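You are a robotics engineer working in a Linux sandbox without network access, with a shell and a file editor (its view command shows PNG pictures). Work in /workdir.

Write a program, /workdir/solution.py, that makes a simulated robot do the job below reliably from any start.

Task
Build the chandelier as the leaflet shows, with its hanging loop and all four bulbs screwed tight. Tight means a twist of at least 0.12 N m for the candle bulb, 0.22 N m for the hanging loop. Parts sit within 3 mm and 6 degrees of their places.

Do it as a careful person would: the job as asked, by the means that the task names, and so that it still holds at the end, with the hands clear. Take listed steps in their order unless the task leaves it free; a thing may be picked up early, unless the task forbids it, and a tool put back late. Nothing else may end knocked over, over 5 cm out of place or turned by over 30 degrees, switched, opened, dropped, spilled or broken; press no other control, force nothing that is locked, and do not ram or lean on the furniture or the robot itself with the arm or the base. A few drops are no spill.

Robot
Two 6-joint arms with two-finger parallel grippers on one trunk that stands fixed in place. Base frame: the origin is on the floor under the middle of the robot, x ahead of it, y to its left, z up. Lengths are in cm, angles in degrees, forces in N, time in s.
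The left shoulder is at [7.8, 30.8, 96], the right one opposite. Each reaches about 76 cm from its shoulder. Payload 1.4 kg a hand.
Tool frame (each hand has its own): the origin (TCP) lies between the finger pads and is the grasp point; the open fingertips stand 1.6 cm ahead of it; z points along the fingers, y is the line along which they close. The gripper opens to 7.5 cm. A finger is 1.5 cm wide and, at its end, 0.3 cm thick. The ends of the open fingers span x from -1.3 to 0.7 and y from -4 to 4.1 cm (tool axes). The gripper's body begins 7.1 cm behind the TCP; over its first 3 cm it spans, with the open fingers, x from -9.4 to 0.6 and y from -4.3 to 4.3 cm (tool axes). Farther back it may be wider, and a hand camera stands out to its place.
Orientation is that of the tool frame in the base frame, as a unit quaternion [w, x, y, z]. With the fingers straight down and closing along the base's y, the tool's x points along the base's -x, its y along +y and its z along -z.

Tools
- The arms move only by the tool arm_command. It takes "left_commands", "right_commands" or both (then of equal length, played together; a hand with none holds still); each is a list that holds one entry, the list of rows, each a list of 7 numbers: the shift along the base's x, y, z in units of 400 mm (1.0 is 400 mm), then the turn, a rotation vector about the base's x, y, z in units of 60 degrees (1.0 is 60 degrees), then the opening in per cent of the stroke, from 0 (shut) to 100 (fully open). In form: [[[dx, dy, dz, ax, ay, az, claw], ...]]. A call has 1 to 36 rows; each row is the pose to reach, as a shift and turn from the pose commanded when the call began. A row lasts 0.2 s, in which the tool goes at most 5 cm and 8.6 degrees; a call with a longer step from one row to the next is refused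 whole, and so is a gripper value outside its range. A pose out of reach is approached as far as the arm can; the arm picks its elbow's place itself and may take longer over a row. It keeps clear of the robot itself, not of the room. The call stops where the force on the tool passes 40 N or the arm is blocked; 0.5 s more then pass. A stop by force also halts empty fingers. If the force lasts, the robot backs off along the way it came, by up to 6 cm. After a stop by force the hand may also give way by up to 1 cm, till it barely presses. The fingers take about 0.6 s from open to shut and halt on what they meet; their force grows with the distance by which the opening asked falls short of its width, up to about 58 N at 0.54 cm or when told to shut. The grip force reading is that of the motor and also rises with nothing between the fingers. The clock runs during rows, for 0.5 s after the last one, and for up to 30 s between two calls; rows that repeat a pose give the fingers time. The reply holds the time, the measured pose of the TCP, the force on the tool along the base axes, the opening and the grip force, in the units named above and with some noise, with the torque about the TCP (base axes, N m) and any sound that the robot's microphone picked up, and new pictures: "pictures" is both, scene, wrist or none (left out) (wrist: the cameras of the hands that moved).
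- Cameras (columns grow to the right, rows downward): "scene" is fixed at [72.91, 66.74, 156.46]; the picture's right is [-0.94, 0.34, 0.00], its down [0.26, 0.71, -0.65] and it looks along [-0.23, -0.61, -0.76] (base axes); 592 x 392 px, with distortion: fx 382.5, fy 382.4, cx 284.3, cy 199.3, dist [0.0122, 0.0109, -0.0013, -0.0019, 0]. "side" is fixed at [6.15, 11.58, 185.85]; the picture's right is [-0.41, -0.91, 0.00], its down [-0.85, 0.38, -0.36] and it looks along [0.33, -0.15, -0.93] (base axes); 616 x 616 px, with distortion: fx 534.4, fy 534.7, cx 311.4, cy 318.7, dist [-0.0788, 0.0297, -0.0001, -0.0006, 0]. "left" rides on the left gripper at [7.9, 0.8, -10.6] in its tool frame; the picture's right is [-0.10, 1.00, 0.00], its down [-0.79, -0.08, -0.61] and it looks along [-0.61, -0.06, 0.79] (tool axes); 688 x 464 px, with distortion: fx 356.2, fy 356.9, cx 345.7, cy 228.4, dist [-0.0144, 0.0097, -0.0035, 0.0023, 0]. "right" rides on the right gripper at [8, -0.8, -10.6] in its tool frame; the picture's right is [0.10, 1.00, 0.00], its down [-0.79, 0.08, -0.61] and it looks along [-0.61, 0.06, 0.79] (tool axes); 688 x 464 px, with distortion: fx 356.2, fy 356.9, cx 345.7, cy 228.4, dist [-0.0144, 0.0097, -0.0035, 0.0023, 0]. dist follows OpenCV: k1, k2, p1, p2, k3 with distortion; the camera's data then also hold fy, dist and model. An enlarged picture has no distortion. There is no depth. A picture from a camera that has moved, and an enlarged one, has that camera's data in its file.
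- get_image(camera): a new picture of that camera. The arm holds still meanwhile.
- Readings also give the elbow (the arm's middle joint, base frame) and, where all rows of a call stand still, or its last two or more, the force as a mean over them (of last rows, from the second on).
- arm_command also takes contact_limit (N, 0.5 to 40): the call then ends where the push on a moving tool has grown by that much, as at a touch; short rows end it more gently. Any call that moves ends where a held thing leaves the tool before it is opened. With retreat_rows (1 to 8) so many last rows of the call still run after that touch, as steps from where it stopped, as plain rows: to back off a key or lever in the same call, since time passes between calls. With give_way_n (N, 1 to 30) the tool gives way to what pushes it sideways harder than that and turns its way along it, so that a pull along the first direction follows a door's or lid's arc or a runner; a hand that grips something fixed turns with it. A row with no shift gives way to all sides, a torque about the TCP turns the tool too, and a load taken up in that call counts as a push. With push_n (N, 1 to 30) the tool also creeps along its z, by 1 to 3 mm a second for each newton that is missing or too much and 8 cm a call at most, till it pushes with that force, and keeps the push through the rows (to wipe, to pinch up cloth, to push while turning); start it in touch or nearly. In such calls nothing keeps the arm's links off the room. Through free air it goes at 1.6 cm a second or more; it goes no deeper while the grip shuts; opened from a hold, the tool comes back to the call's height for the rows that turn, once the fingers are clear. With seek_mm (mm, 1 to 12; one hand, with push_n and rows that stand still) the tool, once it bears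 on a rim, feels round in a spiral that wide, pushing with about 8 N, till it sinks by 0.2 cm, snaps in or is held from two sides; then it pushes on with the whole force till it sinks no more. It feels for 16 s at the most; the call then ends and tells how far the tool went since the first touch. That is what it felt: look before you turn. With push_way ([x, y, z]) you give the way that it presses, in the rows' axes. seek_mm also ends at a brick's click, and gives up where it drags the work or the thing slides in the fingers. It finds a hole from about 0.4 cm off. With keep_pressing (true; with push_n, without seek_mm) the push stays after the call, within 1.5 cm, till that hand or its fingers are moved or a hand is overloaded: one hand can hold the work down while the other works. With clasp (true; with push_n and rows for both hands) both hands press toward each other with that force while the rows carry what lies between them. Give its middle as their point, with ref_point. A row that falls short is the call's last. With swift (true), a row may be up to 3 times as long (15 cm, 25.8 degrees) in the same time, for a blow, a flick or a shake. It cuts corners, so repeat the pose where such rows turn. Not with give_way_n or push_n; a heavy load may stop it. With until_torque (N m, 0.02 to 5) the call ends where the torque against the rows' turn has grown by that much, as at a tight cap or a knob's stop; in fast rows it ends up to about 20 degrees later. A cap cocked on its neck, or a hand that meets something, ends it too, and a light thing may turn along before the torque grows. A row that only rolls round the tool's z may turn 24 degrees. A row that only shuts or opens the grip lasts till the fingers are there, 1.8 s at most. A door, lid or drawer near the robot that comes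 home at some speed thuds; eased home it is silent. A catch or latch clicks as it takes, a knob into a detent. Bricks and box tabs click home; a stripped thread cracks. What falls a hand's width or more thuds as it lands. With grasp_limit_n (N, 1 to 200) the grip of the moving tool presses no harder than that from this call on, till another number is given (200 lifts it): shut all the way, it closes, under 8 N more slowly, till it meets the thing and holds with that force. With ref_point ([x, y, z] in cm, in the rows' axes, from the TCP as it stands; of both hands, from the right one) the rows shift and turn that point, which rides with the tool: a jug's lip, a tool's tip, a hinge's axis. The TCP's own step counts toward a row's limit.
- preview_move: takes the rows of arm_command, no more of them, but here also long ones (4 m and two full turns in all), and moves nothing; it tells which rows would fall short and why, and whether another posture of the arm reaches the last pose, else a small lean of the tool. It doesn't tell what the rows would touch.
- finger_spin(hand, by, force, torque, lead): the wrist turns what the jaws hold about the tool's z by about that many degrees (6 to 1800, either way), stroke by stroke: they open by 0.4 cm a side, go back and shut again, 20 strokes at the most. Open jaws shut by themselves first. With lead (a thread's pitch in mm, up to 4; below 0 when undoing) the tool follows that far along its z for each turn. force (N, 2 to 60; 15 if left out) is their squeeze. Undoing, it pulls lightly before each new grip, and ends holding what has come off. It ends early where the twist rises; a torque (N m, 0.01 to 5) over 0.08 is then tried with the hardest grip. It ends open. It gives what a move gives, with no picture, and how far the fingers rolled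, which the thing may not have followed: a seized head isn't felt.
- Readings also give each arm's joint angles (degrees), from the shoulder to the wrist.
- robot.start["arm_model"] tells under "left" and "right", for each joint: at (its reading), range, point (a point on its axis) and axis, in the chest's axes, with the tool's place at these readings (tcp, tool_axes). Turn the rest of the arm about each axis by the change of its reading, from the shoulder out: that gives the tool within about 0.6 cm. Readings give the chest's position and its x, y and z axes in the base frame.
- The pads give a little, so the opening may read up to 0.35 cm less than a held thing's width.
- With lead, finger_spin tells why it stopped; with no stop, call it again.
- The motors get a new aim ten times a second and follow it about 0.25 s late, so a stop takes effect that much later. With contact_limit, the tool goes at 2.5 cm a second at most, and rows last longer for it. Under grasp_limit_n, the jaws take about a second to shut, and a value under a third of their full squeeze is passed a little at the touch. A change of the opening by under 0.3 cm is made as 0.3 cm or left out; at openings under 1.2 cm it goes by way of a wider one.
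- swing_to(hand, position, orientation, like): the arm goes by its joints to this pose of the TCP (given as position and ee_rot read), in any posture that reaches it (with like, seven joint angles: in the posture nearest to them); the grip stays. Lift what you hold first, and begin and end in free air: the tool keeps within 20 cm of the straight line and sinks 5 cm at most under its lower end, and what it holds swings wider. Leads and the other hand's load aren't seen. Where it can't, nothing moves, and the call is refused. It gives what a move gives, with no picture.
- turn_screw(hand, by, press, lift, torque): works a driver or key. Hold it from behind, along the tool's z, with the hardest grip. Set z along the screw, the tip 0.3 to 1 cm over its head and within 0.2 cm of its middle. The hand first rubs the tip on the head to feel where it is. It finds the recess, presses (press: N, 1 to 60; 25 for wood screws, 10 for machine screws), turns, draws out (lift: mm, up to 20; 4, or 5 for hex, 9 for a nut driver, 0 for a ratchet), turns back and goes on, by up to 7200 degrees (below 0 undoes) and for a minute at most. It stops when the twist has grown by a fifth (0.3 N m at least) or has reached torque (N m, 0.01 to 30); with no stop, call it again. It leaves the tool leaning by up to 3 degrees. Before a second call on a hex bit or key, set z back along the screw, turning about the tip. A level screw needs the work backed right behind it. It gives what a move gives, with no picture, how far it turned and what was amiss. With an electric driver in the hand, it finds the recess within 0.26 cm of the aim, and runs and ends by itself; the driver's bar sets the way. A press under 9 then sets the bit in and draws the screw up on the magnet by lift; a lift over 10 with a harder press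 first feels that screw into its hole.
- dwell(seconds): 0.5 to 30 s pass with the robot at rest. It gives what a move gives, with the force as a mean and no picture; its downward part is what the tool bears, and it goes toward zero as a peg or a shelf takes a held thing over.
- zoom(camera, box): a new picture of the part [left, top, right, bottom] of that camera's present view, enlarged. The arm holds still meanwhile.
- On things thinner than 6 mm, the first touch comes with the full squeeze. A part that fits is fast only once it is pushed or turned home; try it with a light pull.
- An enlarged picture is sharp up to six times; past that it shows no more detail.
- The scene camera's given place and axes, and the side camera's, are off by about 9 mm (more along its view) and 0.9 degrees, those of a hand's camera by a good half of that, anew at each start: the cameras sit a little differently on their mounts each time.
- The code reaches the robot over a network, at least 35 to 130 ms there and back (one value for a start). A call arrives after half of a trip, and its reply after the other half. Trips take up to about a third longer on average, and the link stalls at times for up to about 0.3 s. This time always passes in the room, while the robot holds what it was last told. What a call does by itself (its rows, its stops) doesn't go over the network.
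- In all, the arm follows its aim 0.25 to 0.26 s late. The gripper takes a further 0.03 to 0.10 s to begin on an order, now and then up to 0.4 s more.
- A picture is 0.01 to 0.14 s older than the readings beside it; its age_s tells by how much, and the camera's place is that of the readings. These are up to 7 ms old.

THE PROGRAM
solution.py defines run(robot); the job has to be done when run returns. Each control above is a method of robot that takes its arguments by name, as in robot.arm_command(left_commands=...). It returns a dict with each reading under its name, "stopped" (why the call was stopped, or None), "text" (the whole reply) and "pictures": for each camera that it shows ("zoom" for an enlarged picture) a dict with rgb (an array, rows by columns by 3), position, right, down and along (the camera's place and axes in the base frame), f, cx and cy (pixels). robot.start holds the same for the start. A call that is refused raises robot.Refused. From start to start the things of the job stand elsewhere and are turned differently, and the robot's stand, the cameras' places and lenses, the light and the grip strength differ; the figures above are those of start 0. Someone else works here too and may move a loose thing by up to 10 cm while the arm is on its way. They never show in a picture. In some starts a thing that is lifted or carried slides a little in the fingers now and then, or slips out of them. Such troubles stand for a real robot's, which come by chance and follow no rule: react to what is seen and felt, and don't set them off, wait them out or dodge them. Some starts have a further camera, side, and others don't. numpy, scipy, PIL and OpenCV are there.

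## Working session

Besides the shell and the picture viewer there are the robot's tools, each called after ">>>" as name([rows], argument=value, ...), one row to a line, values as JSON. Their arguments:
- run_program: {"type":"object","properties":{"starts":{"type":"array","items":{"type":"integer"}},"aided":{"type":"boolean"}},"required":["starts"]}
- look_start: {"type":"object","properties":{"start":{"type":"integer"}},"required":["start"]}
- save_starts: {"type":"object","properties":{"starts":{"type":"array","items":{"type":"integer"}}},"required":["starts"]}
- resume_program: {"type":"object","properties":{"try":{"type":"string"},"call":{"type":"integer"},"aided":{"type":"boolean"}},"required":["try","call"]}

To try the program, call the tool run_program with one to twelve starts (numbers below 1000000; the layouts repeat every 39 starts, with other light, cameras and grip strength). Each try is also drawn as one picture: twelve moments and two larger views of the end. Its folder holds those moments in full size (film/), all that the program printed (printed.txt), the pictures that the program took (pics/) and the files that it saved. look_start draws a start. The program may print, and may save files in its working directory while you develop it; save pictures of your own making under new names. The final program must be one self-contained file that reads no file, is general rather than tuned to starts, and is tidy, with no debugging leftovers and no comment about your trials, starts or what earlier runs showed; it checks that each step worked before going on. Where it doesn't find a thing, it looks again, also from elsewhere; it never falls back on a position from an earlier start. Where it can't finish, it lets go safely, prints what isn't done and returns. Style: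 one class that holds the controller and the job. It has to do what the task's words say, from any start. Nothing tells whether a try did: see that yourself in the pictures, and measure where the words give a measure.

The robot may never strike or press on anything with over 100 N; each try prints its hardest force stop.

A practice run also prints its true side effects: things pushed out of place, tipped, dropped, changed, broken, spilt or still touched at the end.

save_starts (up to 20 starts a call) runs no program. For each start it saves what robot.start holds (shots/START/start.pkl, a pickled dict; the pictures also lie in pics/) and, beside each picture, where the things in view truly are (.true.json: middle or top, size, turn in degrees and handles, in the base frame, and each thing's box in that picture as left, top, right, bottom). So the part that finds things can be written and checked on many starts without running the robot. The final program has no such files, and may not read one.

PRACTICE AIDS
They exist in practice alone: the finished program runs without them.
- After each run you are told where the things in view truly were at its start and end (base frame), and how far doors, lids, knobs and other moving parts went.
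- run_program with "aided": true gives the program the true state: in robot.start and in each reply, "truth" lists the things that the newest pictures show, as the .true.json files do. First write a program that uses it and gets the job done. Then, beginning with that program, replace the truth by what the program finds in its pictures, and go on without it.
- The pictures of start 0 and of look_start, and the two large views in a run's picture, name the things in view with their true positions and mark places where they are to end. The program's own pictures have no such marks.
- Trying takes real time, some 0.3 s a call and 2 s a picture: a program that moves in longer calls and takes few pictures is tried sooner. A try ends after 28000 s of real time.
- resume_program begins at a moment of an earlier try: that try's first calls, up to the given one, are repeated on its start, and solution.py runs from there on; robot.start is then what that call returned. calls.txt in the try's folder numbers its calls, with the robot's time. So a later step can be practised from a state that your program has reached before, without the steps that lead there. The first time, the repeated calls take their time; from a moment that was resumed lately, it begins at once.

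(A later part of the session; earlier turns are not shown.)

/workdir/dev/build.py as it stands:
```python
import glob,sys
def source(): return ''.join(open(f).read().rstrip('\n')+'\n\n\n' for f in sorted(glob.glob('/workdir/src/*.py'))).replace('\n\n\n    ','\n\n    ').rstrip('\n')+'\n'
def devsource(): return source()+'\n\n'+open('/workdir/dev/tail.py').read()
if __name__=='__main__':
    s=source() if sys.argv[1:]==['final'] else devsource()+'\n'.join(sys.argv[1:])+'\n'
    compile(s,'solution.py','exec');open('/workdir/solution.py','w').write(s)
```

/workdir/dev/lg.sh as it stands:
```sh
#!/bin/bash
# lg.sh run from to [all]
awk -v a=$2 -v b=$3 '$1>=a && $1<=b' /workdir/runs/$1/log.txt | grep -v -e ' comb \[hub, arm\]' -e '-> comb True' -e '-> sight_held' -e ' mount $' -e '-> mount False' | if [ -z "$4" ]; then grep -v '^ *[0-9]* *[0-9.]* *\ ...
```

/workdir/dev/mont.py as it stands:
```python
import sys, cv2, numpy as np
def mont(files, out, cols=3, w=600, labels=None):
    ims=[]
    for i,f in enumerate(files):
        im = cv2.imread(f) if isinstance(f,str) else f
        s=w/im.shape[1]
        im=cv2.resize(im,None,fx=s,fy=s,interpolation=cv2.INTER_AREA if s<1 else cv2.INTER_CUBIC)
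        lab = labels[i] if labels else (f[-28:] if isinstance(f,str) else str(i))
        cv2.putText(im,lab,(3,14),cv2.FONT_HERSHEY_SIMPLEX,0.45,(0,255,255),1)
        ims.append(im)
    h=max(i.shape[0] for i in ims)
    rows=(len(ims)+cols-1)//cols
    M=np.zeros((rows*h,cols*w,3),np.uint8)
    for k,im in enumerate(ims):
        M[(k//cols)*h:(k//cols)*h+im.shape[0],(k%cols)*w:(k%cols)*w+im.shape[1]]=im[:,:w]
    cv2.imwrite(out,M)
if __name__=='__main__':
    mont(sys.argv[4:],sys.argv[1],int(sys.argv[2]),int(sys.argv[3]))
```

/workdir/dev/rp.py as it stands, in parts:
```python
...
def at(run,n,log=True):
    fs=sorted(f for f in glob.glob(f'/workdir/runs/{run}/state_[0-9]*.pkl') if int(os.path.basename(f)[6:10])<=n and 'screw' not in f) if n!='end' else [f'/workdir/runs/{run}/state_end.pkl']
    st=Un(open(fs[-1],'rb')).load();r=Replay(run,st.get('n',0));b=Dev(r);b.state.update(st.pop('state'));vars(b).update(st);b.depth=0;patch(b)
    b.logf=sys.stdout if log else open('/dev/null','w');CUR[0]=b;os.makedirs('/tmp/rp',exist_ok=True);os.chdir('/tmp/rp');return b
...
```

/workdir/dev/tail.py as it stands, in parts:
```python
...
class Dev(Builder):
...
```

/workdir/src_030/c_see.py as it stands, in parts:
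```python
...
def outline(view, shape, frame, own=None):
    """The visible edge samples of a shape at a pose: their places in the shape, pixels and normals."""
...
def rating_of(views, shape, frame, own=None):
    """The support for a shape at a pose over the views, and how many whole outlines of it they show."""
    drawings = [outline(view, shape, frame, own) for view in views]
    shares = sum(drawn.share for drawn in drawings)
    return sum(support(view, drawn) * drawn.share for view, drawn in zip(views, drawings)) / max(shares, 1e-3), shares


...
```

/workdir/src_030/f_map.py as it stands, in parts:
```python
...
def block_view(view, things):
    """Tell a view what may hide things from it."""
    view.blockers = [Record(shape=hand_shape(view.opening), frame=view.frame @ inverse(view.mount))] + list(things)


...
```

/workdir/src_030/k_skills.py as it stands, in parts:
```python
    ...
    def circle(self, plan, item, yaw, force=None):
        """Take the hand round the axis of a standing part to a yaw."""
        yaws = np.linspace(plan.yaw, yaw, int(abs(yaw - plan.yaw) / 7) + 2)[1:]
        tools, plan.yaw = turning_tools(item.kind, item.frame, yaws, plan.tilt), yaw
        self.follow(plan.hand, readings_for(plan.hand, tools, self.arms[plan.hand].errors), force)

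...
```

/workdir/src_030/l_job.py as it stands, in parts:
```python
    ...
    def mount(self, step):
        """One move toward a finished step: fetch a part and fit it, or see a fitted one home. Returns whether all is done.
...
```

View /workdir/runs/030_start23/film.png

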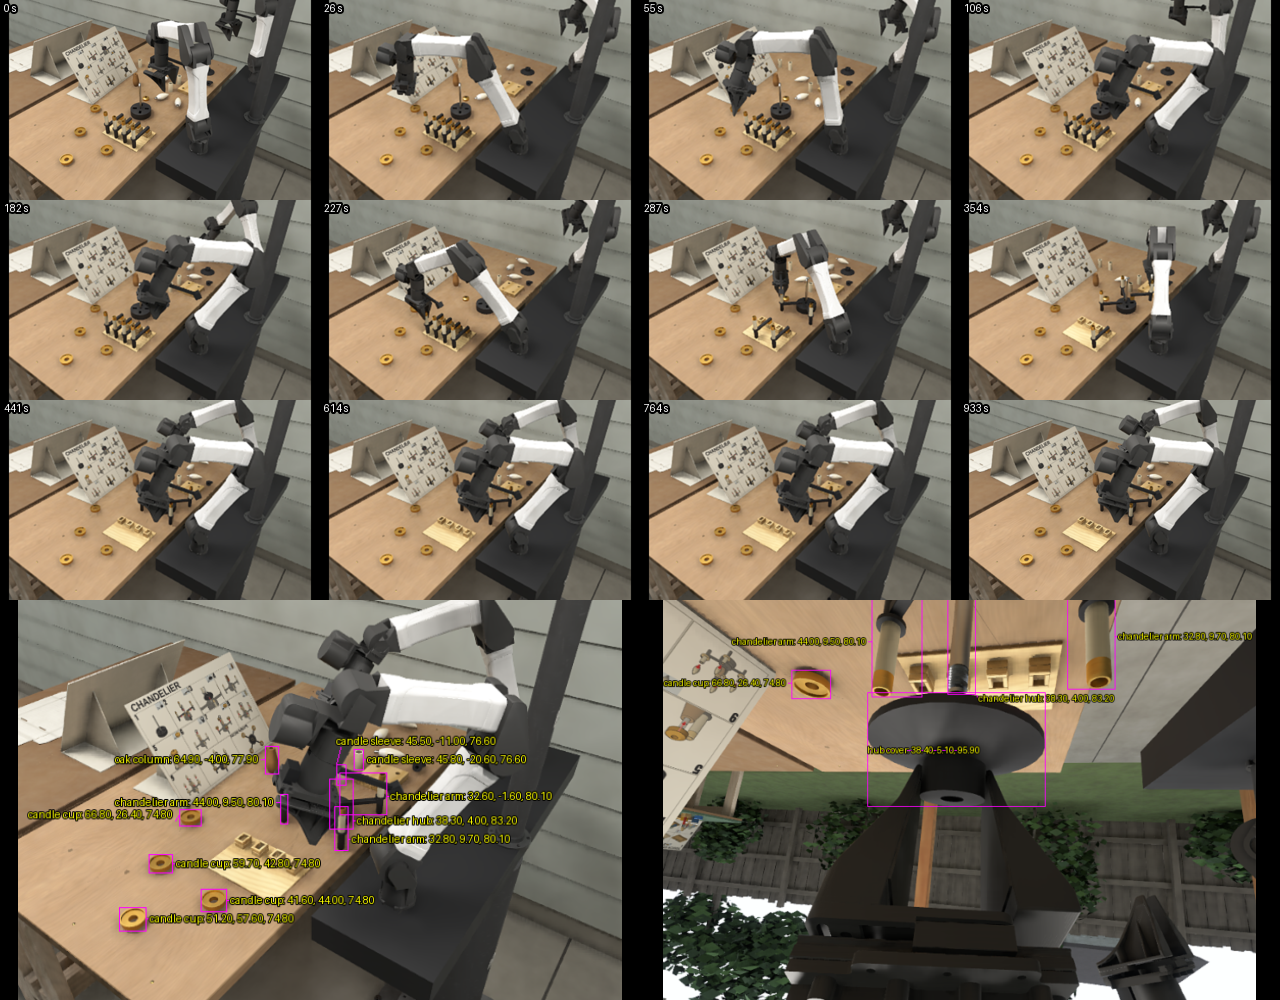

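```bash
cd /workdir; ls runs/030_start23/v02[0-3]*; python dev/mont.py /tmp/m.png 1 1376 runs/030_start23/v0200_aim_at.jpg runs/030_start23/v0203_aim_at.jpg; cd dev;  W=200 ./lg.sh 030_start23 197 224 all
```

```text
runs/030_start23/v0200_aim_at.jpg
runs/030_start23/v0203_aim_at.jpg
runs/030_start23/v0213_aim_at.jpg
runs/030_start23/v0216_aim_at.jpg
runs/030_start23/v0226_aim_at.jpg
runs/030_start23/v0229_aim_at.jpg
runs/030_start23/v0239_aim_at.jpg
 197 424.2 . r 6 [39.35 -41.79 81.52] miss [.16 .18 .03 .15 .11 -.1] [. -1. -4.] op 3.19 tip [3.23 -48.06 3.19]
 197 424.2 insert
 198 429.0 . r 20 [38.53 3.71 97.04] miss [-.02 -.3 -.31 -.44 . -.04] [-4. -3. -2.] op 3.17 tip [2.2 -2.44 18.71]
 198 429.0 feel_in
 200 429.0 fit sight_held .73 share 1.73 [.37 .01 -.33 -.08 -1.78 .12]
 200 429.0 fit sight_base .69 share .34 [-.01 .19 .08 -.02 -.14 .16]
 200 429.0 fit sight_base .69 share .34 [-.01 .19 .08 -.02 -.15 .16]
 200 429.0 -> aim_at <[38.64 4.61 78.83] tilt 0 yaw 45> cpu .8
 201 431.5 . r 5 [39.13 4.36 96.26] miss [-.01 -.08 -. .04 .07 .06] [-4. -2. -2.] op 3.17 tip [.34 -.41 1.]
 203 431.5 fit sight_held .82 share 1.76 [.18 -.01 -.24 -.14 1.53 .19]
 203 431.5 fit sight_base .73 share .33 [-. .09 .1 .19 -.14 .02]
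 203 431.5 fit sight_base .73 share .33 [-. .09 .1 .19 -.15 .02]
 203 431.5 -> aim_at <[38.58 4.69 78.85] tilt 0 yaw 45> cpu .9
 204 434.4 . r 5 [39.13 4.74 95.92] miss [.03 . .2 .07 -.07 .12] [8. 5. 2.] op 3.17 tip [.04 -.01 .7]
 205 436.3 . r 7 [39.21 4.84 95.43] miss [.11 .12 .41 .53 -.42 -.12] F[-. -. -1.2] [4. 1. 4.] op 3.17 tip [.3 -.04 .21]
 205 436.3 tip [.3 -.04 .21]
 206 437.7 . r 4 [39.16 4.74 95.52] miss [.06 .02 -.19 -.05 -.44 -.07] [-4. -3. -3.] op 3.17 tip [.25 -.16 .31]
 207 439.3 . r 5 [39.18 4.85 95.44] miss [.19 .01 .42 .22 -.31 -.21] F[-. -. -1.2] [. -. 3.] op 3.17 tip [.38 -.15 .22]
 207 439.3 tip [.38 -.15 .22]
 208 440.7 . r 4 [39.06 4.71 95.84] miss [. -.06 .12 .24 .12 .22] [-1. 1. -4.] op 3.17 tip [.18 -.23 .63]
 209 442.7 . r 7 [39.01 4.53 95.38] miss [-.18 -.11 .36 -.29 .18 -.] F[-. -. -1.2] [-1. -2. 4.] op 3.17 tip [-.01 -.3 .16]
 209 442.7 tip [-.01 -.3 .16]
 210 446.4 . r 16 [38.49 5.25 95.42] miss [-.07 .02 .9 1.03 -.3 -.04] F[-. . -1.2] [-1. . 1.] op 3.17 tip [-.15 .13 .21]
 210 446.4 tip [-.15 .13 .21]
 211 447.8 . r 4 [38.44 5.15 96.93] miss [-.05 -.09 -.11 -.01 -.16 -.05] [1. 1. -4.] op 3.17 tip [-.23 .07 1.72]
 211 447.8 feel_in
 213 447.8 fit sight_held .83 share 1.76 [.01 . -. -.01 .13 .01]
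 213 447.8 fit sight_base .71 share .34 [.17 -. .13 .23 -.24 -.06]
 213 447.8 fit sight_base .70 share .34 [.17 -. .13 .22 -.24 -.05]
 213 447.8 -> aim_at <[38.69 4.62 78.88] tilt 0 yaw 45> cpu .9
 214 450.3 . r 4 [38.46 5.5 96.36] miss [.09 .04 .17 -.18 -.22 -.] [-1. -2. -2.] op 3.17 tip [-.19 .3 1.16]
 216 450.3 fit sight_held .84 share 1.76 [-. . . -.01 -.04 .01]
 216 450.3 fit sight_base .73 share .39 [.02 .06 .08 .06 -.21 .15]
 216 450.3 fit sight_base .73 share .39 [.02 .06 .08 .06 -.21 .15]
 216 450.3 -> aim_at <[38.64 4.62 78.83] tilt 0 yaw 45> cpu .9
 217 453.0 . r 5 [38.26 5.42 95.83] miss [-.03 -.07 .19 -.16 .19 .02] [2. 2. -.] op 3.17 tip [-.22 .1 .69]
 218 455.0 . r 7 [38.34 5.77 95.32] miss [.02 .32 .36 .83 .07 .15] F[-. -. -1.2] [3. 2. 5.] op 3.17 tip [-.17 .52 .17]
 218 455.0 tip [-.17 .52 .17]
 219 456.4 . r 4 [38.24 5.4 95.66] miss [-.04 -.09 .02 -.11 .03 .07] [-. . -2.] op 3.17 tip [-.23 .08 .52]
 220 458.1 . r 6 [38.39 5.67 95.34] miss [.03 .26 .4 .34 -.59 .23] F[-. -. -1.2] [3. 2. 6.] op 3.17 tip [-.13 .44 .2]
 220 458.1 tip [-.13 .44 .2]
 221 459.5 . r 4 [38.34 5.65 95.38] miss [.03 .19 -.27 .24 .1 .25] [-. . -.] op 3.17 tip [.02 .21 .23]
 222 461.1 . r 5 [38.35 5.57 95.37] miss [.04 .11 .42 .42 -.13 .05] F[-. -. -1.2] [3. 4. 2.] op 3.17 tip [-.14 .29 .22]
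 222 461.1 tip [-.14 .29 .22]
 223 464.9 . r 16 [39.01 5.33 95.4] miss [.29 .28 .9 1.16 -.82 -.3] F[. -. -1.2] [-1. -2. 4.] op 3.17 tip [.31 .32 .2]
 223 464.9 tip [.31 .32 .2]
 224 466.3 . r 4 [38.94 5.28 96.92] miss [-.06 -.05 -.13 .18 .18 -.09] [-1. -2. -6.] op 3.17 tip [.24 .27 1.72]
 224 466.3 feel_in
```

View /tmp/m.png

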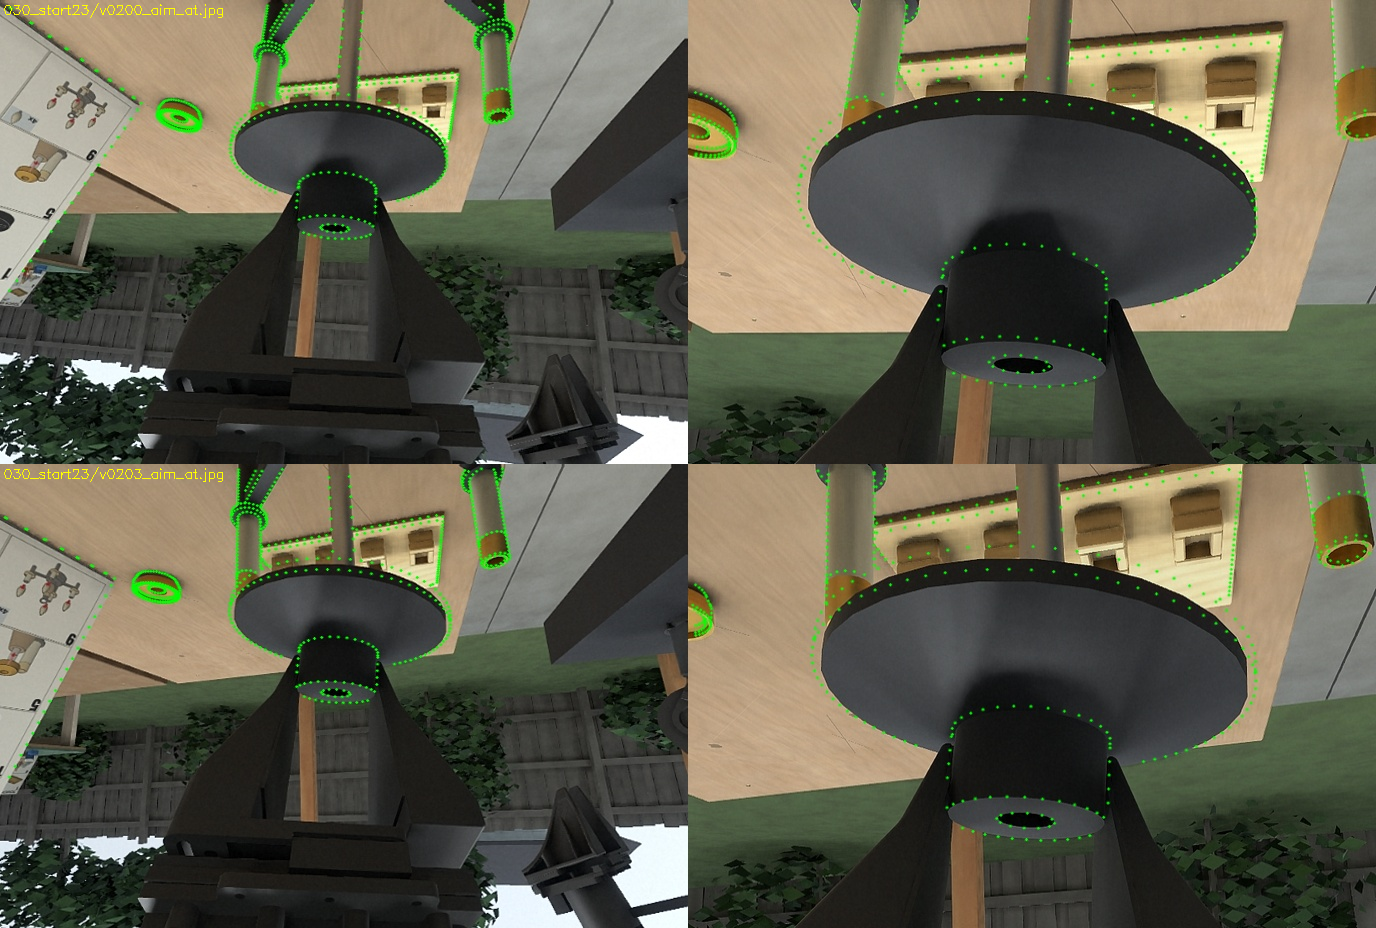

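```bash
cd /workdir/dev; W=200 ./lg.sh 030_start23 510 530 all | head -60; grep -n "choose {" ../runs/030_start23/log.txt | tail -6 | cut -c1-220; cat st.py; cat ../src/g_room.py
```

```text
 510 905.6 fit sight_held .80 share 1.70 [-. . . -.01 -.02 .02]
 510 905.6 fit sight_base .71 share .32 [.11 -.17 .01 .03 .19 -.25]
 510 905.6 fit sight_base .64 share .32 [.08 -.11 -. -.11 -.09 -.51]
 510 905.6 -> aim_at <[38.55 4.69 78.76] tilt 0 yaw 45> cpu .9
 511 908.3 . r 5 [38.94 4.29 95.46] miss [-.02 -.03 -.14 -.09 .04 -.18] [-5. -3. -2.] op 3.17 tip [.16 -.2 .36]
 512 909.9 . r 5 [39.03 4.36 95.38] miss [.07 .04 .47 .35 -.09 -.03] F[-. -. -1.2] [2. 1. 4.] op 3.17 tip [.25 -.12 .27]
 512 909.9 tip [.25 -.12 .27]
 513 913.7 . r 16 [38.47 5.1 95.39] miss [.06 .3 .94 1.48 -.29 .11] F[-. . -1.2] [2. 2. 6.] op 3.17 tip [-.11 .51 .26]
 513 913.7 tip [-.11 .51 .26]
 514 915.0 . r 4 [38.54 5.03 97.4] miss [.13 -.13 .07 .02 .1 -.31] [. 1. -4.] op 3.17 tip [.08 .32 2.27]
 514 915.0 feel_in
 516 915.0 fit sight_held .84 share 1.70 [. -. -. .01 .05 -.01]
 516 915.0 fit sight_base .71 share .35 [-. .07 .04 .11 .06 .02]
 516 915.0 fit sight_base .71 share .35 [-. .07 .04 .11 .06 .03]
 516 915.0 -> aim_at <[38.6 4.74 78.79] tilt 0 yaw 45> cpu .6
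 517 917.4 . r 5 [38.96 4.37 96.25] miss [-.05 .01 .12 -.13 -.34 .27] [. 1. .] op 3.17 tip [.14 -.17 1.11]
 519 917.4 fit sight_held .80 share 1.70 [-. . . -.01 -.03 .02]
 519 917.4 fit sight_base .71 share .33 [-.08 . .02 .05 .18 -.01]
 519 917.4 fit sight_base .71 share .33 [-.08 . .02 .05 .18 -.01]
 519 917.4 -> aim_at <[38.55 4.71 78.77] tilt 0 yaw 45> cpu .6
 520 919.9 . r 5 [38.88 4.31 95.76] miss [-.07 -.03 .14 . .11 -.01] [. 1. 2.] op 3.17 tip [.1 -.2 .64]
 521 921.9 . r 7 [39.08 4.4 95.4] miss [.13 .07 .48 .48 -.19 -.27] F[-. -. -1.2] [2. 1. 4.] op 3.17 tip [.31 -.08 .29]
 521 921.9 tip [.31 -.08 .29]
 522 923.1 . r 3 [38.92 4.39 95.48] miss [.05 -.03 -.14 .31 .15 -.04] [-4. -3. -3.] op 3.17 tip [.05 -.03 .37]
 523 924.6 . r 5 [39.14 4.41 95.39] miss [.11 .16 .47 .39 -.47 -.23] F[-. -. -1.2] [2. 2. 4.] op 3.17 tip [.3 . .27]
 523 924.6 tip [.3 . .27]
 524 926.1 . r 4 [39. 4.37 95.49] miss [.08 . -.13 .19 -.2 -.03] [-3. -3. -3.] op 3.17 tip [.27 -.17 .37]
 525 927.7 . r 5 [39.16 4.45 95.4] miss [.19 .13 .48 .4 -.63 -.08] F[-. -. -1.2] [4. 2. 4.] op 3.17 tip [.39 -.03 .28]
 525 927.7 tip [.39 -.03 .28]
 526 931.4 . r 16 [38.62 5.1 95.38] miss [.12 .36 .93 1.25 -.54 .03] F[-. . -1.2] [-1. 1. 4.] op 3.17 tip [.12 .41 .25]
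 526 931.4 tip [.12 .41 .25]
 527 932.8 . r 4 [38.62 5.07 97.43] miss [.06 -.09 .1 -.08 -.07 -.03] [-1. -. -4.] op 3.17 tip [.17 .33 2.3]
 527 932.8 -> insert SETBACK the hub cover does not go onto its seat cpu 9.8
 527 932.8 -> mount SETBACK the hub cover does not go onto its seat cpu 14.9
 527 932.8 PRINT Setback: the hub cover does not go onto its seat.
 527 932.8 Traceback (most recent call last):
 527 932.8 PRINT calls 527 cpu 160 MB 364 seated 4
294: 170  375.6  -> choose {cost=0.08 item=arm@[33.6 31.5 80.7] seat=seat:arm90 hand=left grasp=<[ 9.6  0.  10.2] tilt 0 yaw 90> opening=4.16 drop=0.00 yaw=0.00} 
339: 190  409.1  -> choose {cost=2.58 item=cover@[ 39.17 -41.97  75.5 ] seat=seat:cover0 hand=right grasp=<[-0.37 -0.21  2.96] tilt 38 yaw -150> opening=5.60 drop=4.40 yaw=0.00} 
486: 269  529.2  -> choose {cost=3.11 item=cover@[ 39.84 -41.5   75.65] seat=seat:cover0 hand=right grasp=<[-0.37  0.21  2.96] tilt 38 yaw 150> opening=5.60 drop=4.40 yaw=60.00} 
614: 335  631.4  -> choose {cost=4.16 item=cover@[ 40.28 -41.77  75.62] seat=seat:cover0 hand=right grasp=<[-0.43  0.    2.96] tilt 38 yaw 180> opening=5.60 drop=4.40 yaw=30.00} 
743: 401  732.4  -> choose {cost=5.28 item=cover@[ 40.83 -41.47  75.66] seat=seat:cover0 hand=right grasp=<[-0.    0.35  3.01] tilt 30 yaw 90> opening=5.60 drop=4.40 yaw=105.00} 
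865: 463  833.5  -> choose {cost=5.30 item=cover@[ 40.64 -41.96  75.72] seat=seat:cover0 hand=right grasp=<[-0.37  0.21  2.96] tilt 38 yaw 150> opening=5.60 drop=4.40 yaw=60.00} 
import sys,glob,re,collections
tot=collections.defaultdict(lambda:[0,0])
for d in sorted(glob.glob(f'/workdir/runs/{sys.argv[1]}_*')):
    L=open(d+'/log.txt').read().split('\n');kind=None;out=[];cur=None
    for l in L:
        m=re.search(r'-> choose \{cost=\S+ item=(\w+)@.*hand=(\w).* tilt (\d+) yaw (\S+)>',l)
        if m: kind=m[1];out.append(f'\n  {l.split()[0]} {kind} {m[2]} t{m[3]} y{m[4]}:')
        w=l.split()
        if len(w)>2 and w[2]=='feel_in': cur=[];out.append(cur);tot[kind][0]+=1
        elif len(w)>2 and w[2]=='tip' and cur is not None: cur.append(re.findall(r'-?\d+\.\d*',l.split('tip')[1]))
        elif '-> feel_in <' in l: cur.append('OK');cur=None;tot[kind][1]+=1
        elif '-> inspect' in l: out.append(' h'+w[4])
    if len(sys.argv)>2:
        txt=''.join(o if isinstance(o,str) else ' ['+' '.join(x if isinstance(x,str) else ','.join(str(round(float(v)*100)) for v in x) for x in o[-2-('OK' in o):])+f'{"*"*(len(o)-2-("OK" in o))}]' for o in out)
        print(d.split('/')[-1]+''.join('\n'+t for t in txt.split('\n') if re.search(sys.argv[2],t)))
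print({k:f'{v[1]}/{v[0]}' for k,v in tot.items()})
# ---------------------------------------------------------------- room to move

# Balls (x, y, z, radius) that fill the links. A finger's are in rows: z, radius, first x, last x, count.
FINGER_ROWS = ((1.3, 0.2, -0.45, 0.45, 2), (0.6, 0.27, -1.15, 0.45, 3), (-0.3, 0.35, -1.85, 0.35, 3),
               (-1.4, 0.45, -2.8, 0.25, 3), (-2.8, 0.75, -3.8, 0.0, 3), (-4.5, 1.1, -5.6, -0.4, 3), (-5.8, 1.35, -8.2, -0.7, 4))
BODY_BALLS = ([(x, y, -8.3, 1.5) for x in (-8, -5.7, -3.2, -0.9) for y in (-3, -1, 1, 3)]
              + [(-4.45, 0, -11.5, 3.1), (-4.45, 0, -15.5, 3.1), (-8.3, 0, -10.2, 1.6), (8.3, 0, -12, 2.5)]
              + [(x, 0, -12.5, 0.9) for x in (1, 3, 5)])
LINK_BALLS = (np.array([(0, 0, UPPER_ARM, 5.0)]), np.array([(x, 0, 6, 4.8) for x in (0, 6, 12, 18)], float),
              np.array([(0, 0, 0, 4.6), (3, 0, -WRIST, 3.9), (7, 0, -WRIST, 3.9)]))
PARK = np.array([-45.0, -35.0, 115.0, 75.0, 90.0, 0.0])
YAWS, TILTS = np.arange(-180, 180, 15.0), np.arange(-150, 151, 7.5)


def hand_balls(opening):
    fingers = [(x, side * (opening / 2 + radius), z, radius) for z, radius, first, last, count in FINGER_ROWS
               for x in np.linspace(first, last, count) for side in (1, -1)]
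    balls = np.array(fingers + BODY_BALLS)
    balls[:, 3] += 0.04 * np.maximum(-balls[:, 2], 0)
    return balls


def arm_balls(hand, joints, errors, tool_balls):
    """Centres and radii of the balls of an arm for each row of joint readings."""
    frames = foot_error(hand, errors) @ np.array(links(hand, joints + joint_errors(hand, joints, errors, 0.0)))
    balls = (*LINK_BALLS, tool_balls)
    centres = [some[:, :3] @ frame[:, :3, :3].transpose(0, 2, 1) + frame[:, None, :3, 3] for frame, some in zip(frames, balls)]
    return np.concatenate(centres, 1), np.vstack(balls)[:, 3]


def clearances(centres, radii, obstacles):
    """For each row of balls, the room between them and each obstacle."""
    result = np.full((len(centres), len(obstacles)), FIELD_REACH)
    points = centres.reshape(-1, 3)
    squares, sizes = (points ** 2).sum(1), np.tile(radii, len(centres))
    for k, item in enumerate(obstacles):
        middle = middle_of(item)
        near = np.flatnonzero(squares - 2 * points @ middle + middle @ middle < (item.shape.radius + sizes + 4) ** 2)
        if len(near):
            room = np.full(len(points), FIELD_REACH)
            room[near] = distance_to(item.shape, carry(inverse(item.frame), points[near])) - sizes[near]
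            result[:, k] = room.reshape(len(centres), -1).min(1)
    return result


def trunk_for(hand):
    """The robot as this hand has to avoid it: its plate, mast and the arms' feet, and the other arm at rest."""
    centres, radii = arm_balls(OTHER[hand], PARK[None], ERROR_MEAN, hand_balls(STROKE))
    blocks = [((-30, -44, 60), (15.5, 44, 90)), ((-8, -6, 90), (6, 6, 190)),
              ((centres[0] - radii[:, None]).min(0), (centres[0] + radii[:, None]).max(0))]
    blocks += [(foot(side) - (5.5, 5.5, 6), foot(side) + (5.5, 5.5, 5)) for side in SIDE]
    shape = union(*[hull(list(itertools.product(*zip(*block)))) for block in blocks])
    return Record(shape=shape, frame=np.eye(4))


def grasps_of(sort):
    """The ways to hold a kind, by grip, tilt and yaw: the tool's pose in the thing's frame, and what each costs.

    Where the tip lies aside of the grip, the fingers should close along that line: so the camera sees the tip."""
    if sort.grasps is None:
        axes = aim(YAWS[None, :], TILTS[:, None])
        tools = np.array([poses(np.array(point) - ahead * axes[..., 2], axes) for point, ahead, _ in sort.grips])
        balls = hand_balls(sort.grips[0][2])
        balls[-len(BODY_BALLS):, 3] += 0.9
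        centres = balls[:, :3] @ np.swapaxes(tools[..., :3, :3], -1, -2) + tools[..., None, :3, 3]
        room = (distance_to(sort.shape, centres.reshape(-1, 3)).reshape(centres.shape[:-1]) - balls[:, 3]).min(-1)
        costs = np.minimum((TILTS[:, None] / 45) ** 2, 4) + 0.2 * np.arange(len(tools))[:, None, None]
        askew = np.cos(np.radians(YAWS)) ** 2 * (sort.grips[0][0][0] > 0)
        costs = costs + 4 * askew + 12 * (askew > 0.3)
        sort.grasps = Record(tools=tools, costs=np.where(room > -0.3, costs, np.inf), width=sort.grips[0][2])
    return sort.grasps


def turning_tools(sort, frame, yaws, tilts):
    """The tool's poses for turning a standing part about its axis, with the fingertips clear of what it sits on."""
    (point, ahead, _), axes = sort.grips[0], aim(yaws, tilts)
    return poses(carry(frame, point) - max(ahead, 1.9 - point[2]) * axes[..., 2], axes)


def girth(sort, frame):
    """The width past which the fingers come down to their grip on a thing at this pose."""
    return max(sort.grips[0][2], sort.wide * is_upright(frame))


def hover_over(item):
    """How far the hand rises from a thing till its fingers are clear of it."""
    top = carry(item.frame, item.shape.skin)[:, 2].max()
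    return float(np.clip(top - carry(item.frame, item.kind.grips[0][0])[2] + 2.8, 4.5, 7.5))


def joint_steps(hand, start, end, stride):
    """Joint angles from start to end, so close that the tool goes a stride (cm) or twice as many degrees at most."""
    tools = links(hand, np.linspace(start, end, 9))[3]
    shift = np.linalg.norm(np.diff(tools[:, :3, 3], axis=0), axis=1).max()
    cosine = ((tools[1:, :3, :3] * tools[:-1, :3, :3]).sum((1, 2)).min() - 1) / 2
    count = 8 * max(shift, np.degrees(np.arccos(min(cosine, 1))) / 2) / stride
    return np.linspace(start, end, int(count) + 2)[1:]


def find_way(hand, start, goal, free, random):
    """Joint angles to pass between two postures, such that free() holds all along; None if there is no way."""
    def grow(tree, target):
        """Extend the tree's nearest branch toward a target. Returns whether it has got there."""
        branch = min(tree, key=lambda branch: length((branch[-1] - target) * (1, 1, 0.9, 0.5, 0.4, 0.3)))
        steps = joint_steps(hand, branch[-1], target, 0.9)
        count = np.r_[free(steps), False].argmin()
        if count == len(steps) or count > 2:
            tree.append(branch + [target if count == len(steps) else steps[2 * count // 3]])
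        return count == len(steps)

    trees = [[start]], [[goal]]
    if grow(trees[0], goal):
        return [goal]
    for attempt in range(500):
        tree, other = trees[attempt % 2], trees[1 - attempt % 2]
        near = tree[random.integers(len(tree))][-1]
        stray = random.normal((0, -0.7, -0.3, 0.3, 0, 0), (0.8, 1, 1.3, 1, 0.6, 1.0)) * random.choice((1.5, 4, 8, 14))
        known = len(tree)
        pull = max(0, random.uniform(-0.5, 0.4)) * (other[0][0] - near)
        grow(tree, np.clip(near + pull + stray, LOWEST + 2, HIGHEST - 2))
        if len(tree) > known and grow(other, tree[-1][-1]):
            way = trees[0][-1] + trees[1][-1][-2::-1]
            break
    else:
        return None
    for _ in range(8 * len(way)):
        first, last = np.sort(random.uniform(-0.3, len(way) - 0.7, 2).clip(0, len(way) - 1))
        ends = [np.array([np.interp(at, range(len(way)), angles) for angles in np.transpose(way)]) for at in (first, last)]
        if np.ceil(last) - np.floor(first) > 1 and free(joint_steps(hand, *ends, 0.9)).all():
            way = way[:int(np.ceil(first))] + ends + way[int(last) + 1:]
    return way[1:]
```

```bash
cd /workdir/dev; python st.py 030; python st.py 027 | tail -20; cat ../src/c_see.py
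```

```text
{'arm': '52/56', 'cover': '9/35', 'column': '9/9', 'collar': '9/9', 'loop': '9/17', 'cup': '36/36', 'sleeve': '36/36'}
{'arm': '59/62', 'cover': '12/12', 'column': '12/12', 'collar': '11/11', 'loop': '11/13', 'cup': '43/43', 'sleeve': '39/40', 'bulb': '33/131'}
# ---------------------------------------------------------------- pictures

CHANNELS = np.array([[0.33, 0.45, 0.22], [0.9, -0.9, 0.0], [0.4, 0.4, -0.8]], np.float32)
COARSE = (0.5, 0.4, 0.3, 0.2, 0.15)
FINE = (0.25, 0.2, 0.15, 0.1, 0.1, 0.06, 0.06, 0.04, 0.04)


def view_of(picture):
    """A picture as an ideal pinhole view."""
    rgb = picture["rgb"]
    f, cx, cy = picture["f"], picture["cx"], picture["cy"]
    if picture.get("dist") is not None:
        lens = np.array([[f, 0, cx], [0, picture.get("fy", f), cy], [0, 0, 1]])
        ideal = np.array([[f, 0, cx], [0, f, cy], [0, 0, 1]])
        maps = cv2.initUndistortRectifyMap(lens, np.array(picture["dist"], float), None, ideal,
                                           rgb.shape[1::-1], cv2.CV_32FC1)
        rgb = cv2.remap(rgb, *maps, cv2.INTER_CUBIC, borderMode=cv2.BORDER_REPLICATE)
    u, _, v = np.linalg.svd(np.array([picture["right"], picture["down"], picture["along"]], float).T)
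    return Record(rgb=rgb, f=f, centre=np.array([cx, cy]), size=np.array(rgb.shape[1::-1]),
                  frame=pose(picture["position"], u @ v), blockers=[], maps={})


def project(view, points):
    """Pixels and depths of points."""
    local = carry(inverse(view.frame), points)
    depth = np.maximum(local[..., 2], 0.5)
    return view.centre + view.f * local[..., :2] / depth[..., None], local[..., 2]


def in_sight(view, points, own=None, border=4):
    """Which points lie in the picture and behind none of the view's blockers."""
    pixels, depth = project(view, points)
    seen = (depth > 2) & (pixels > border).all(1) & (pixels < view.size - 1 - border).all(1)
    eye = view.frame[:3, 3]
    rays = unit(points - eye)
    for blocker in view.blockers:
        if blocker is not own:
            middle = carry(blocker.frame, blocker.shape.middle) - eye
            near = seen & (middle @ middle - (rays @ middle) ** 2 < blocker.shape.radius ** 2)
            if near.any():
                back = inverse(blocker.frame)
                seen[near] = ~hides(blocker.shape, carry(back, points[near]), carry(back, eye))
    return seen


def outline(view, shape, frame, own=None):
    """The visible edge samples of a shape at a pose: their places in the shape, pixels and normals."""
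    points, normals, valid = contour(shape, carry(inverse(frame), view.frame[:3, 3]))
    whole = valid.sum()
    valid[valid] = in_sight(view, carry(frame, points[valid]), own)
    pixels, depth = project(view, carry(frame, points[valid]))
    across = unit((normals[valid] @ frame[:3, :3].T @ view.frame[:3, :3])[:, :2])
    return Record(points=points[valid], pixels=pixels, across=across, share=len(pixels) / max(whole, 1),
                  scale=view.f / depth.mean() if len(depth) else 1.0)


def sample(image, pixels, border=cv2.BORDER_REPLICATE):
    pixels = np.asarray(pixels, np.float32)
    return cv2.remap(image, pixels, None, cv2.INTER_LINEAR, borderMode=border)


def tones(view, sigma=0.5):
    """The picture in lightness and two colour differences, blurred by about sigma pixels."""
    level = int(round(np.log2(max(sigma, 0.5))))
    if level not in view.maps:
        blurred = cv2.GaussianBlur(view.rgb.astype(np.float32), (0, 0), np.hypot(0.8, 2.0 ** level * (level >= 0)))
        view.maps[level] = cv2.transform(blurred, CHANNELS)
    return view.maps[level]


def snap(view, drawn, reach):
    """For each drawn sample, the offset to the likeliest edge within reach (pixels) and its weight (0 to 1)."""
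    stride = max(0.5, reach / 10)
    count = int(np.ceil(reach / stride)) + 2
    offsets = np.arange(-count, count + 1) * stride
    image = tones(view, stride * 0.9)
    pixels = drawn.pixels[:, None] + offsets[None, :, None] * drawn.across[:, None]
    along = (drawn.across @ [[0, 1], [-1, 0]])[:, None] * max(1.5, stride * 1.5)
    profile = (sample(image, pixels) + sample(image, pixels + along) + sample(image, pixels - along)) / 3
    slope = np.linalg.norm(profile[:, 2:] - profile[:, :-2], axis=2) / (2 * stride)
    clear = slope * max(1.0, stride) / (profile[:, 1:-1, 0] + 40) / 0.02
    clear = clear ** 2 / (1 + clear ** 2)
    middle = slope[:, 1:-1]
    peaks = (middle >= slope[:, 2:]) & (middle > slope[:, :-2])
    nearness = np.exp(-0.5 * (offsets[2:-2] / (0.6 * reach)) ** 2)
    best = (peaks * np.sqrt(middle) * clear[:, 1:-1] * nearness).argmax(1)
    rows = np.arange(len(best))
    before, at, after = slope[rows, best], slope[rows, best + 1], slope[rows, best + 2]
    fraction = np.clip(0.5 * (before - after) / np.minimum(before - 2 * at + after, -1e-6), -0.5, 0.5)
    offset = offsets[best + 2] + fraction * stride
    return offset, clear[rows, best + 1] * peaks[rows, best] / (1 + (offset / (0.4 * reach)) ** 2) ** 2


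def edge_field(view, shrink):
    """For each pixel of the shrunken picture: how clear an edge it has, and its direction as a doubled angle."""
    key = ("edges", shrink)
    if key not in view.maps:
        image = tones(view)
        if shrink > 1:
            image = cv2.resize(image, None, fx=1 / shrink, fy=1 / shrink, interpolation=cv2.INTER_AREA)
        dx, dy = (cv2.Sobel(image, cv2.CV_32F, k, 1 - k) / 8 / (image[..., :1] + 40) for k in (1, 0))
        xx, xy, yy = (cv2.transform(product, np.ones((1, 3))) for product in (dx * dx, dx * dy, dy * dy))
        clear = 1 / (xx + yy + 0.025 ** 2)
        view.maps[key] = np.dstack([(xx + yy) * clear, (xx - yy) * clear, 2 * xy * clear, np.ones_like(xx)])
    return view.maps[key]


def match(field, shrink, pixels, across):
    """How well edges with these normals agree with an edge field at the pixels, and whether they are in sight."""
    clear, cosine, sine, seen = cv2.split(sample(field, (pixels + 0.5) / shrink - 0.5, cv2.BORDER_CONSTANT))
    x, y = across.astype(np.float32).T
    agree = 0.5 + 0.5 * (cosine * (x * x - y * y) + sine * (2 * x * y)) / (clear + 1e-6)
    agree *= agree
    return clear * (agree * agree - 0.27) / 0.73, seen


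def support(view, drawn):
    """How well the picture bears out an outline, from about 0 to 1."""
    if len(drawn.pixels) < 6:
        return 0.0
    shrink = max(1, int(drawn.scale / 16))
    return float(match(edge_field(view, shrink), shrink, drawn.pixels[None], drawn.across)[0].mean())


def slide(view, drawn, reach, shrink):
    """The shift in pixels that lays the drawn edges best on the picture's, and how well."""
    count = int(np.ceil(reach / shrink))
    shifts = np.mgrid[-count:count + 1, -count:count + 1].reshape(2, -1).T.astype(np.float32)
    some = np.linspace(0, len(drawn.pixels) - 1, min(len(drawn.pixels), 200)).astype(int)
    pixels = drawn.pixels[some].astype(np.float32) + shifts[:, None] * shrink
    score = match(edge_field(view, shrink), shrink, pixels, drawn.across[some])[0].mean(1)
    score *= 1 - 0.2 * (shifts ** 2).sum(1) / count ** 2
    return shifts[score.argmax()] * float(shrink), float(score.max())


def leverage(view, points, across, pivot):
    """How far the samples move along their normals (pixels) for a nudge about the pivot."""
    local = carry(inverse(view.frame), points)
    pull = np.c_[across, -(across * local[:, :2]).sum(1) / local[:, 2]] * (view.f / local[:, 2:])
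    pull = pull @ view.frame[:3, :3].T
    return np.c_[pull, np.radians(np.cross(points - pivot, pull))]


def fit(views, shape, frame, spread, reaches=FINE, own=None, pivot=None, play=0.0):
    """Nudge a shape about a pivot, within the spread of each coordinate, till its outline lies on the views' edges.

    With play (cm) it is first slid that far over the first view."""
    centre = pose(shape.middle if pivot is None else pivot)
    prior, start = np.diag(np.array(spread, float) ** -2), frame @ centre
    for stage, reach in enumerate((0.1,) * bool(play) + tuple(reaches)):
        sliding = play > 0 and stage == 0
        pivot = frame @ centre
        stiffness, pull = prior.copy(), -prior @ gap(pivot, start)
        for view in views[:1] if sliding else views:
            drawn = outline(view, shape, frame, own)
            if len(drawn.pixels) >= 6:
                pixels = max(1.5, reach * drawn.scale)
                lever = leverage(view, carry(frame, drawn.points), drawn.across, pivot[:3, 3])
                if sliding:
                    shift = slide(view, drawn, play * drawn.scale, 1 + int(drawn.scale * max(0.07, play / 40)))[0]
                    offset, weight, lever[:, 3:] = drawn.across @ shift, 1.0, 0.0
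                else:
                    offset, weight = snap(view, drawn, pixels)
                weighted = lever.T * weight * min(1, 12 / reach / len(lever)) / (0.8 * pixels) ** 2
                stiffness, pull = stiffness + weighted @ lever, pull + weighted @ offset
        frame = nudge(pivot, np.linalg.solve(stiffness, pull)) @ inverse(centre)
    return frame


def rating_of(views, shape, frame, own=None):
    """The support for a shape at a pose over the views, and how many whole outlines of it they show."""
    drawings = [outline(view, shape, frame, own) for view in views]
    shares = sum(drawn.share for drawn in drawings)
    return sum(support(view, drawn) * drawn.share for view, drawn in zip(views, drawings)) / max(shares, 1e-3), shares


def best_fit(views, shape, frames, spread, reaches=FINE, own=None, **how):
    """The best of the fits that begin at these poses, with its rating and the outlines in sight."""
    fits = [fit(views, shape, frame, spread, reaches, own, **how) for frame in frames]
    return max(((frame, *rating_of(views, shape, frame, own)) for frame in fits),
               key=lambda result: result[1] * min(result[2], 0.8) ** 0.3)


def aspect(shape, eye):
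    """A few samples of the shape's outline as seen from about this direction."""
    key = tuple(np.floor(unit(eye - shape.middle) * 6) + 0.5)
    if key not in shape.aspects:
        points, normals, valid = contour(shape, shape.middle + unit(key) * max(40, 2 * shape.radius))
        some = np.flatnonzero(valid)
        some = some[np.linspace(0, len(some) - 1, min(len(some), 48)).astype(int)]
        shape.aspects[key] = np.array([points[some], normals[some]], np.float32)
    return shape.aspects[key]


def evidence(view, field, shrink, shape, frame, shifts):
    """For each shift of a shape's pose: the support in an edge field and the share of its outline in sight."""
    points, normals = aspect(shape, carry(inverse(frame), view.frame[:3, 3]))
    seen = inverse(view.frame) @ frame
    local, moves = carry(seen, points).astype(np.float32), (shifts @ view.frame[:3, :3]).astype(np.float32)
    zoom = np.float32(view.f) / np.maximum(local[:, 2] + moves[:, 2:], 1)
    pixels = np.dstack([(local[:, k] + moves[:, k:k + 1]) * zoom + np.float32(view.centre[k]) for k in (0, 1)])
    value, sight = match(field, shrink, pixels, unit((normals @ seen[:3, :3].T)[:, :2]))
    return value.mean(1), sight.mean(1)


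def wood(view):
    """For each pixel of the picture shrunk by four, whether it has the warm colour of the table."""
    if "wood" not in view.maps:
        red, _, blue = cv2.split(cv2.resize(view.rgb, None, fx=0.25, fy=0.25, interpolation=cv2.INTER_AREA) + 1e-3)
        warmth = (red - blue) / red * (red > 45)
        warm = warmth[warmth > 0.25]
        view.maps["wood"] = (warmth > (np.median(warm) - 0.12 if len(warm) else 0.25)).astype(np.float32)
    return view.maps["wood"]
```

```bash
cd /workdir/dev; cat > t9.py <<'E'
from rp import *
import rp
rp.dump_state=lambda *a:None
b=at('030_start23',190)
import types
orig=Dev.sight_held
def sh(s,hand,views):
    arm=s.arms[hand];h0=arm.held.copy()
    r=orig(s,hand,views)
    ims=[]
    for h in (h0,arm.held):
        v=views[1];inner=Record(**{**vars(v),'frame':v.mount});block_view(inner,[])
        d=outline(inner,arm.item.shape,h)
        im=v.rgb[:,:,::-1].copy()
        for p in d.pixels: cv2.circle(im,tuple(np.round(p*16).astype(int)),20,(0,255,0),-1,cv2.LINE_AA,4)
        ims.append(im); print(rating_of([inner],arm.item.shape,h),h[:3,3],v.f,v.size)
    cv2.imwrite(f'/tmp/h{s.n}.png',np.hstack(ims))
    return r
Dev.sight_held=sh
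try: b.mount(b.steps[1])
except EOFError as e: print(e)
E
PYTHONPATH=$PYTHONPATH:. timeout 100 python t9.py 2>&1 | grep -v '^ *[0-9]* *[0-9.]* *\. ' | head -40; cd ..; python dev/mont.py /tmp/m.png 1 1376 /tmp/h200.png /tmp/h203.png
```

```text
 190  409.1 mount
 190  409.1  -> choose {cost=2.58 item=cover@[ 39.17 -41.97  75.5 ] seat=seat:cover0 hand=right grasp=<[-0.37 -0.21  2.96] tilt 38 yaw -150> opening=5.60 drop=4.40 yaw=0.00} 
 190  409.1  take
 193  417.5   -> sight_loose True cover@[ 39.27 -41.92  75.59] 0.87 
 196  422.5   -> grip 3.19 
 197  424.2  insert
 198  429.0   feel_in
 200  429.0      fit sight_held 0.73 share 1.73 [ 0.37  0.01 -0.33 -0.08 -1.78  0.12]
 200  429.0     -> sight_held True [ 0.37  0.01 -0.33 -0.08 -1.78  0.12] 
(np.float64(0.345479279756546), np.float64(0.825136612021858)) [ 1.46 -0.01  2.45] 752.4 [688 459]
(np.float64(0.7208839058876038), np.float64(0.8626373626373627)) [ 1.83 -0.01  2.12] 752.4 [688 459]
 200  429.0     fit sight_base 0.69 share 0.34 [-0.01  0.19  0.08 -0.02 -0.14  0.16]
 200  429.0     fit sight_base 0.69 share 0.34 [-0.01  0.19  0.08 -0.02 -0.15  0.16]
 200  429.0    -> aim_at <[38.64  4.61 78.83] tilt 0 yaw 45> cpu 0.6
 203  431.5      fit sight_held 0.82 share 1.76 [ 0.18 -0.01 -0.24 -0.14  1.53  0.19]
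 203  431.5     -> sight_held True [ 0.18 -0.01 -0.24 -0.14  1.53  0.19] 
(np.float64(0.7170090675354003), np.float64(0.8626373626373627)) [ 1.83 -0.01  2.12] 716.0 [688 459]
(np.float64(0.8228824138641357), np.float64(0.8784530386740331)) [ 2.01 -0.02  1.88] 716.0 [688 459]
 203  431.5     fit sight_base 0.73 share 0.33 [-0.    0.09  0.1   0.19 -0.14  0.02]
 203  431.5     fit sight_base 0.73 share 0.33 [-0.    0.09  0.1   0.19 -0.15  0.02]
 203  431.5    -> aim_at <[38.58  4.69 78.85] tilt 0 yaw 45> cpu 0.6
 205  436.3    tip [ 0.3  -0.04  0.21]
 207  439.3    tip [ 0.38 -0.15  0.22]
 209  442.7    tip [-0.01 -0.3   0.16]
 210  446.4    tip [-0.15  0.13  0.21]
 211  447.8   feel_in
 213  447.8      fit sight_held 0.83 share 1.76 [ 0.01  0.   -0.   -0.01  0.13  0.01]
 213  447.8     -> sight_held True [ 0.01  0.   -0.   -0.01  0.13  0.01] 
(np.float64(0.8319299221038818), np.float64(0.8784530386740331)) [ 2.01 -0.02  1.88] 706.6 [688 459]
(np.float64(0.8326623439788818), np.float64(0.8784530386740331)) [ 2.01 -0.02  1.87] 706.6 [688 459]
 213  447.8     fit sight_base 0.71 share 0.34 [ 0.17 -0.    0.13  0.23 -0.24 -0.06]
 213  447.8     fit sight_base 0.70 share 0.34 [ 0.17 -0.    0.13  0.22 -0.24 -0.05]
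 213  447.8    -> aim_at <[38.69  4.62 78.88] tilt 0 yaw 45> cpu 0.6
 216  450.3      fit sight_held 0.84 share 1.76 [-0.    0.    0.   -0.01 -0.04  0.01]
 216  450.3     -> sight_held True [-0.    0.    0.   -0.01 -0.04  0.01] 
(np.float64(0.845867395401001), np.float64(0.8784530386740331)) [ 2.01 -0.02  1.87] 703.8 [688 459]
(np.float64(0.8456376791000367), np.float64(0.8784530386740331)) [ 2.01 -0.02  1.87] 703.8 [688 459]
 216  450.3     fit sight_base 0.73 share 0.39 [ 0.02  0.06  0.08  0.06 -0.21  0.15]
 216  450.3     fit sight_base 0.73 share 0.39 [ 0.02  0.06  0.08  0.06 -0.21  0.15]
 216  450.3    -> aim_at <[38.64  4.62 78.83] tilt 0 yaw 45> cpu 0.6
```

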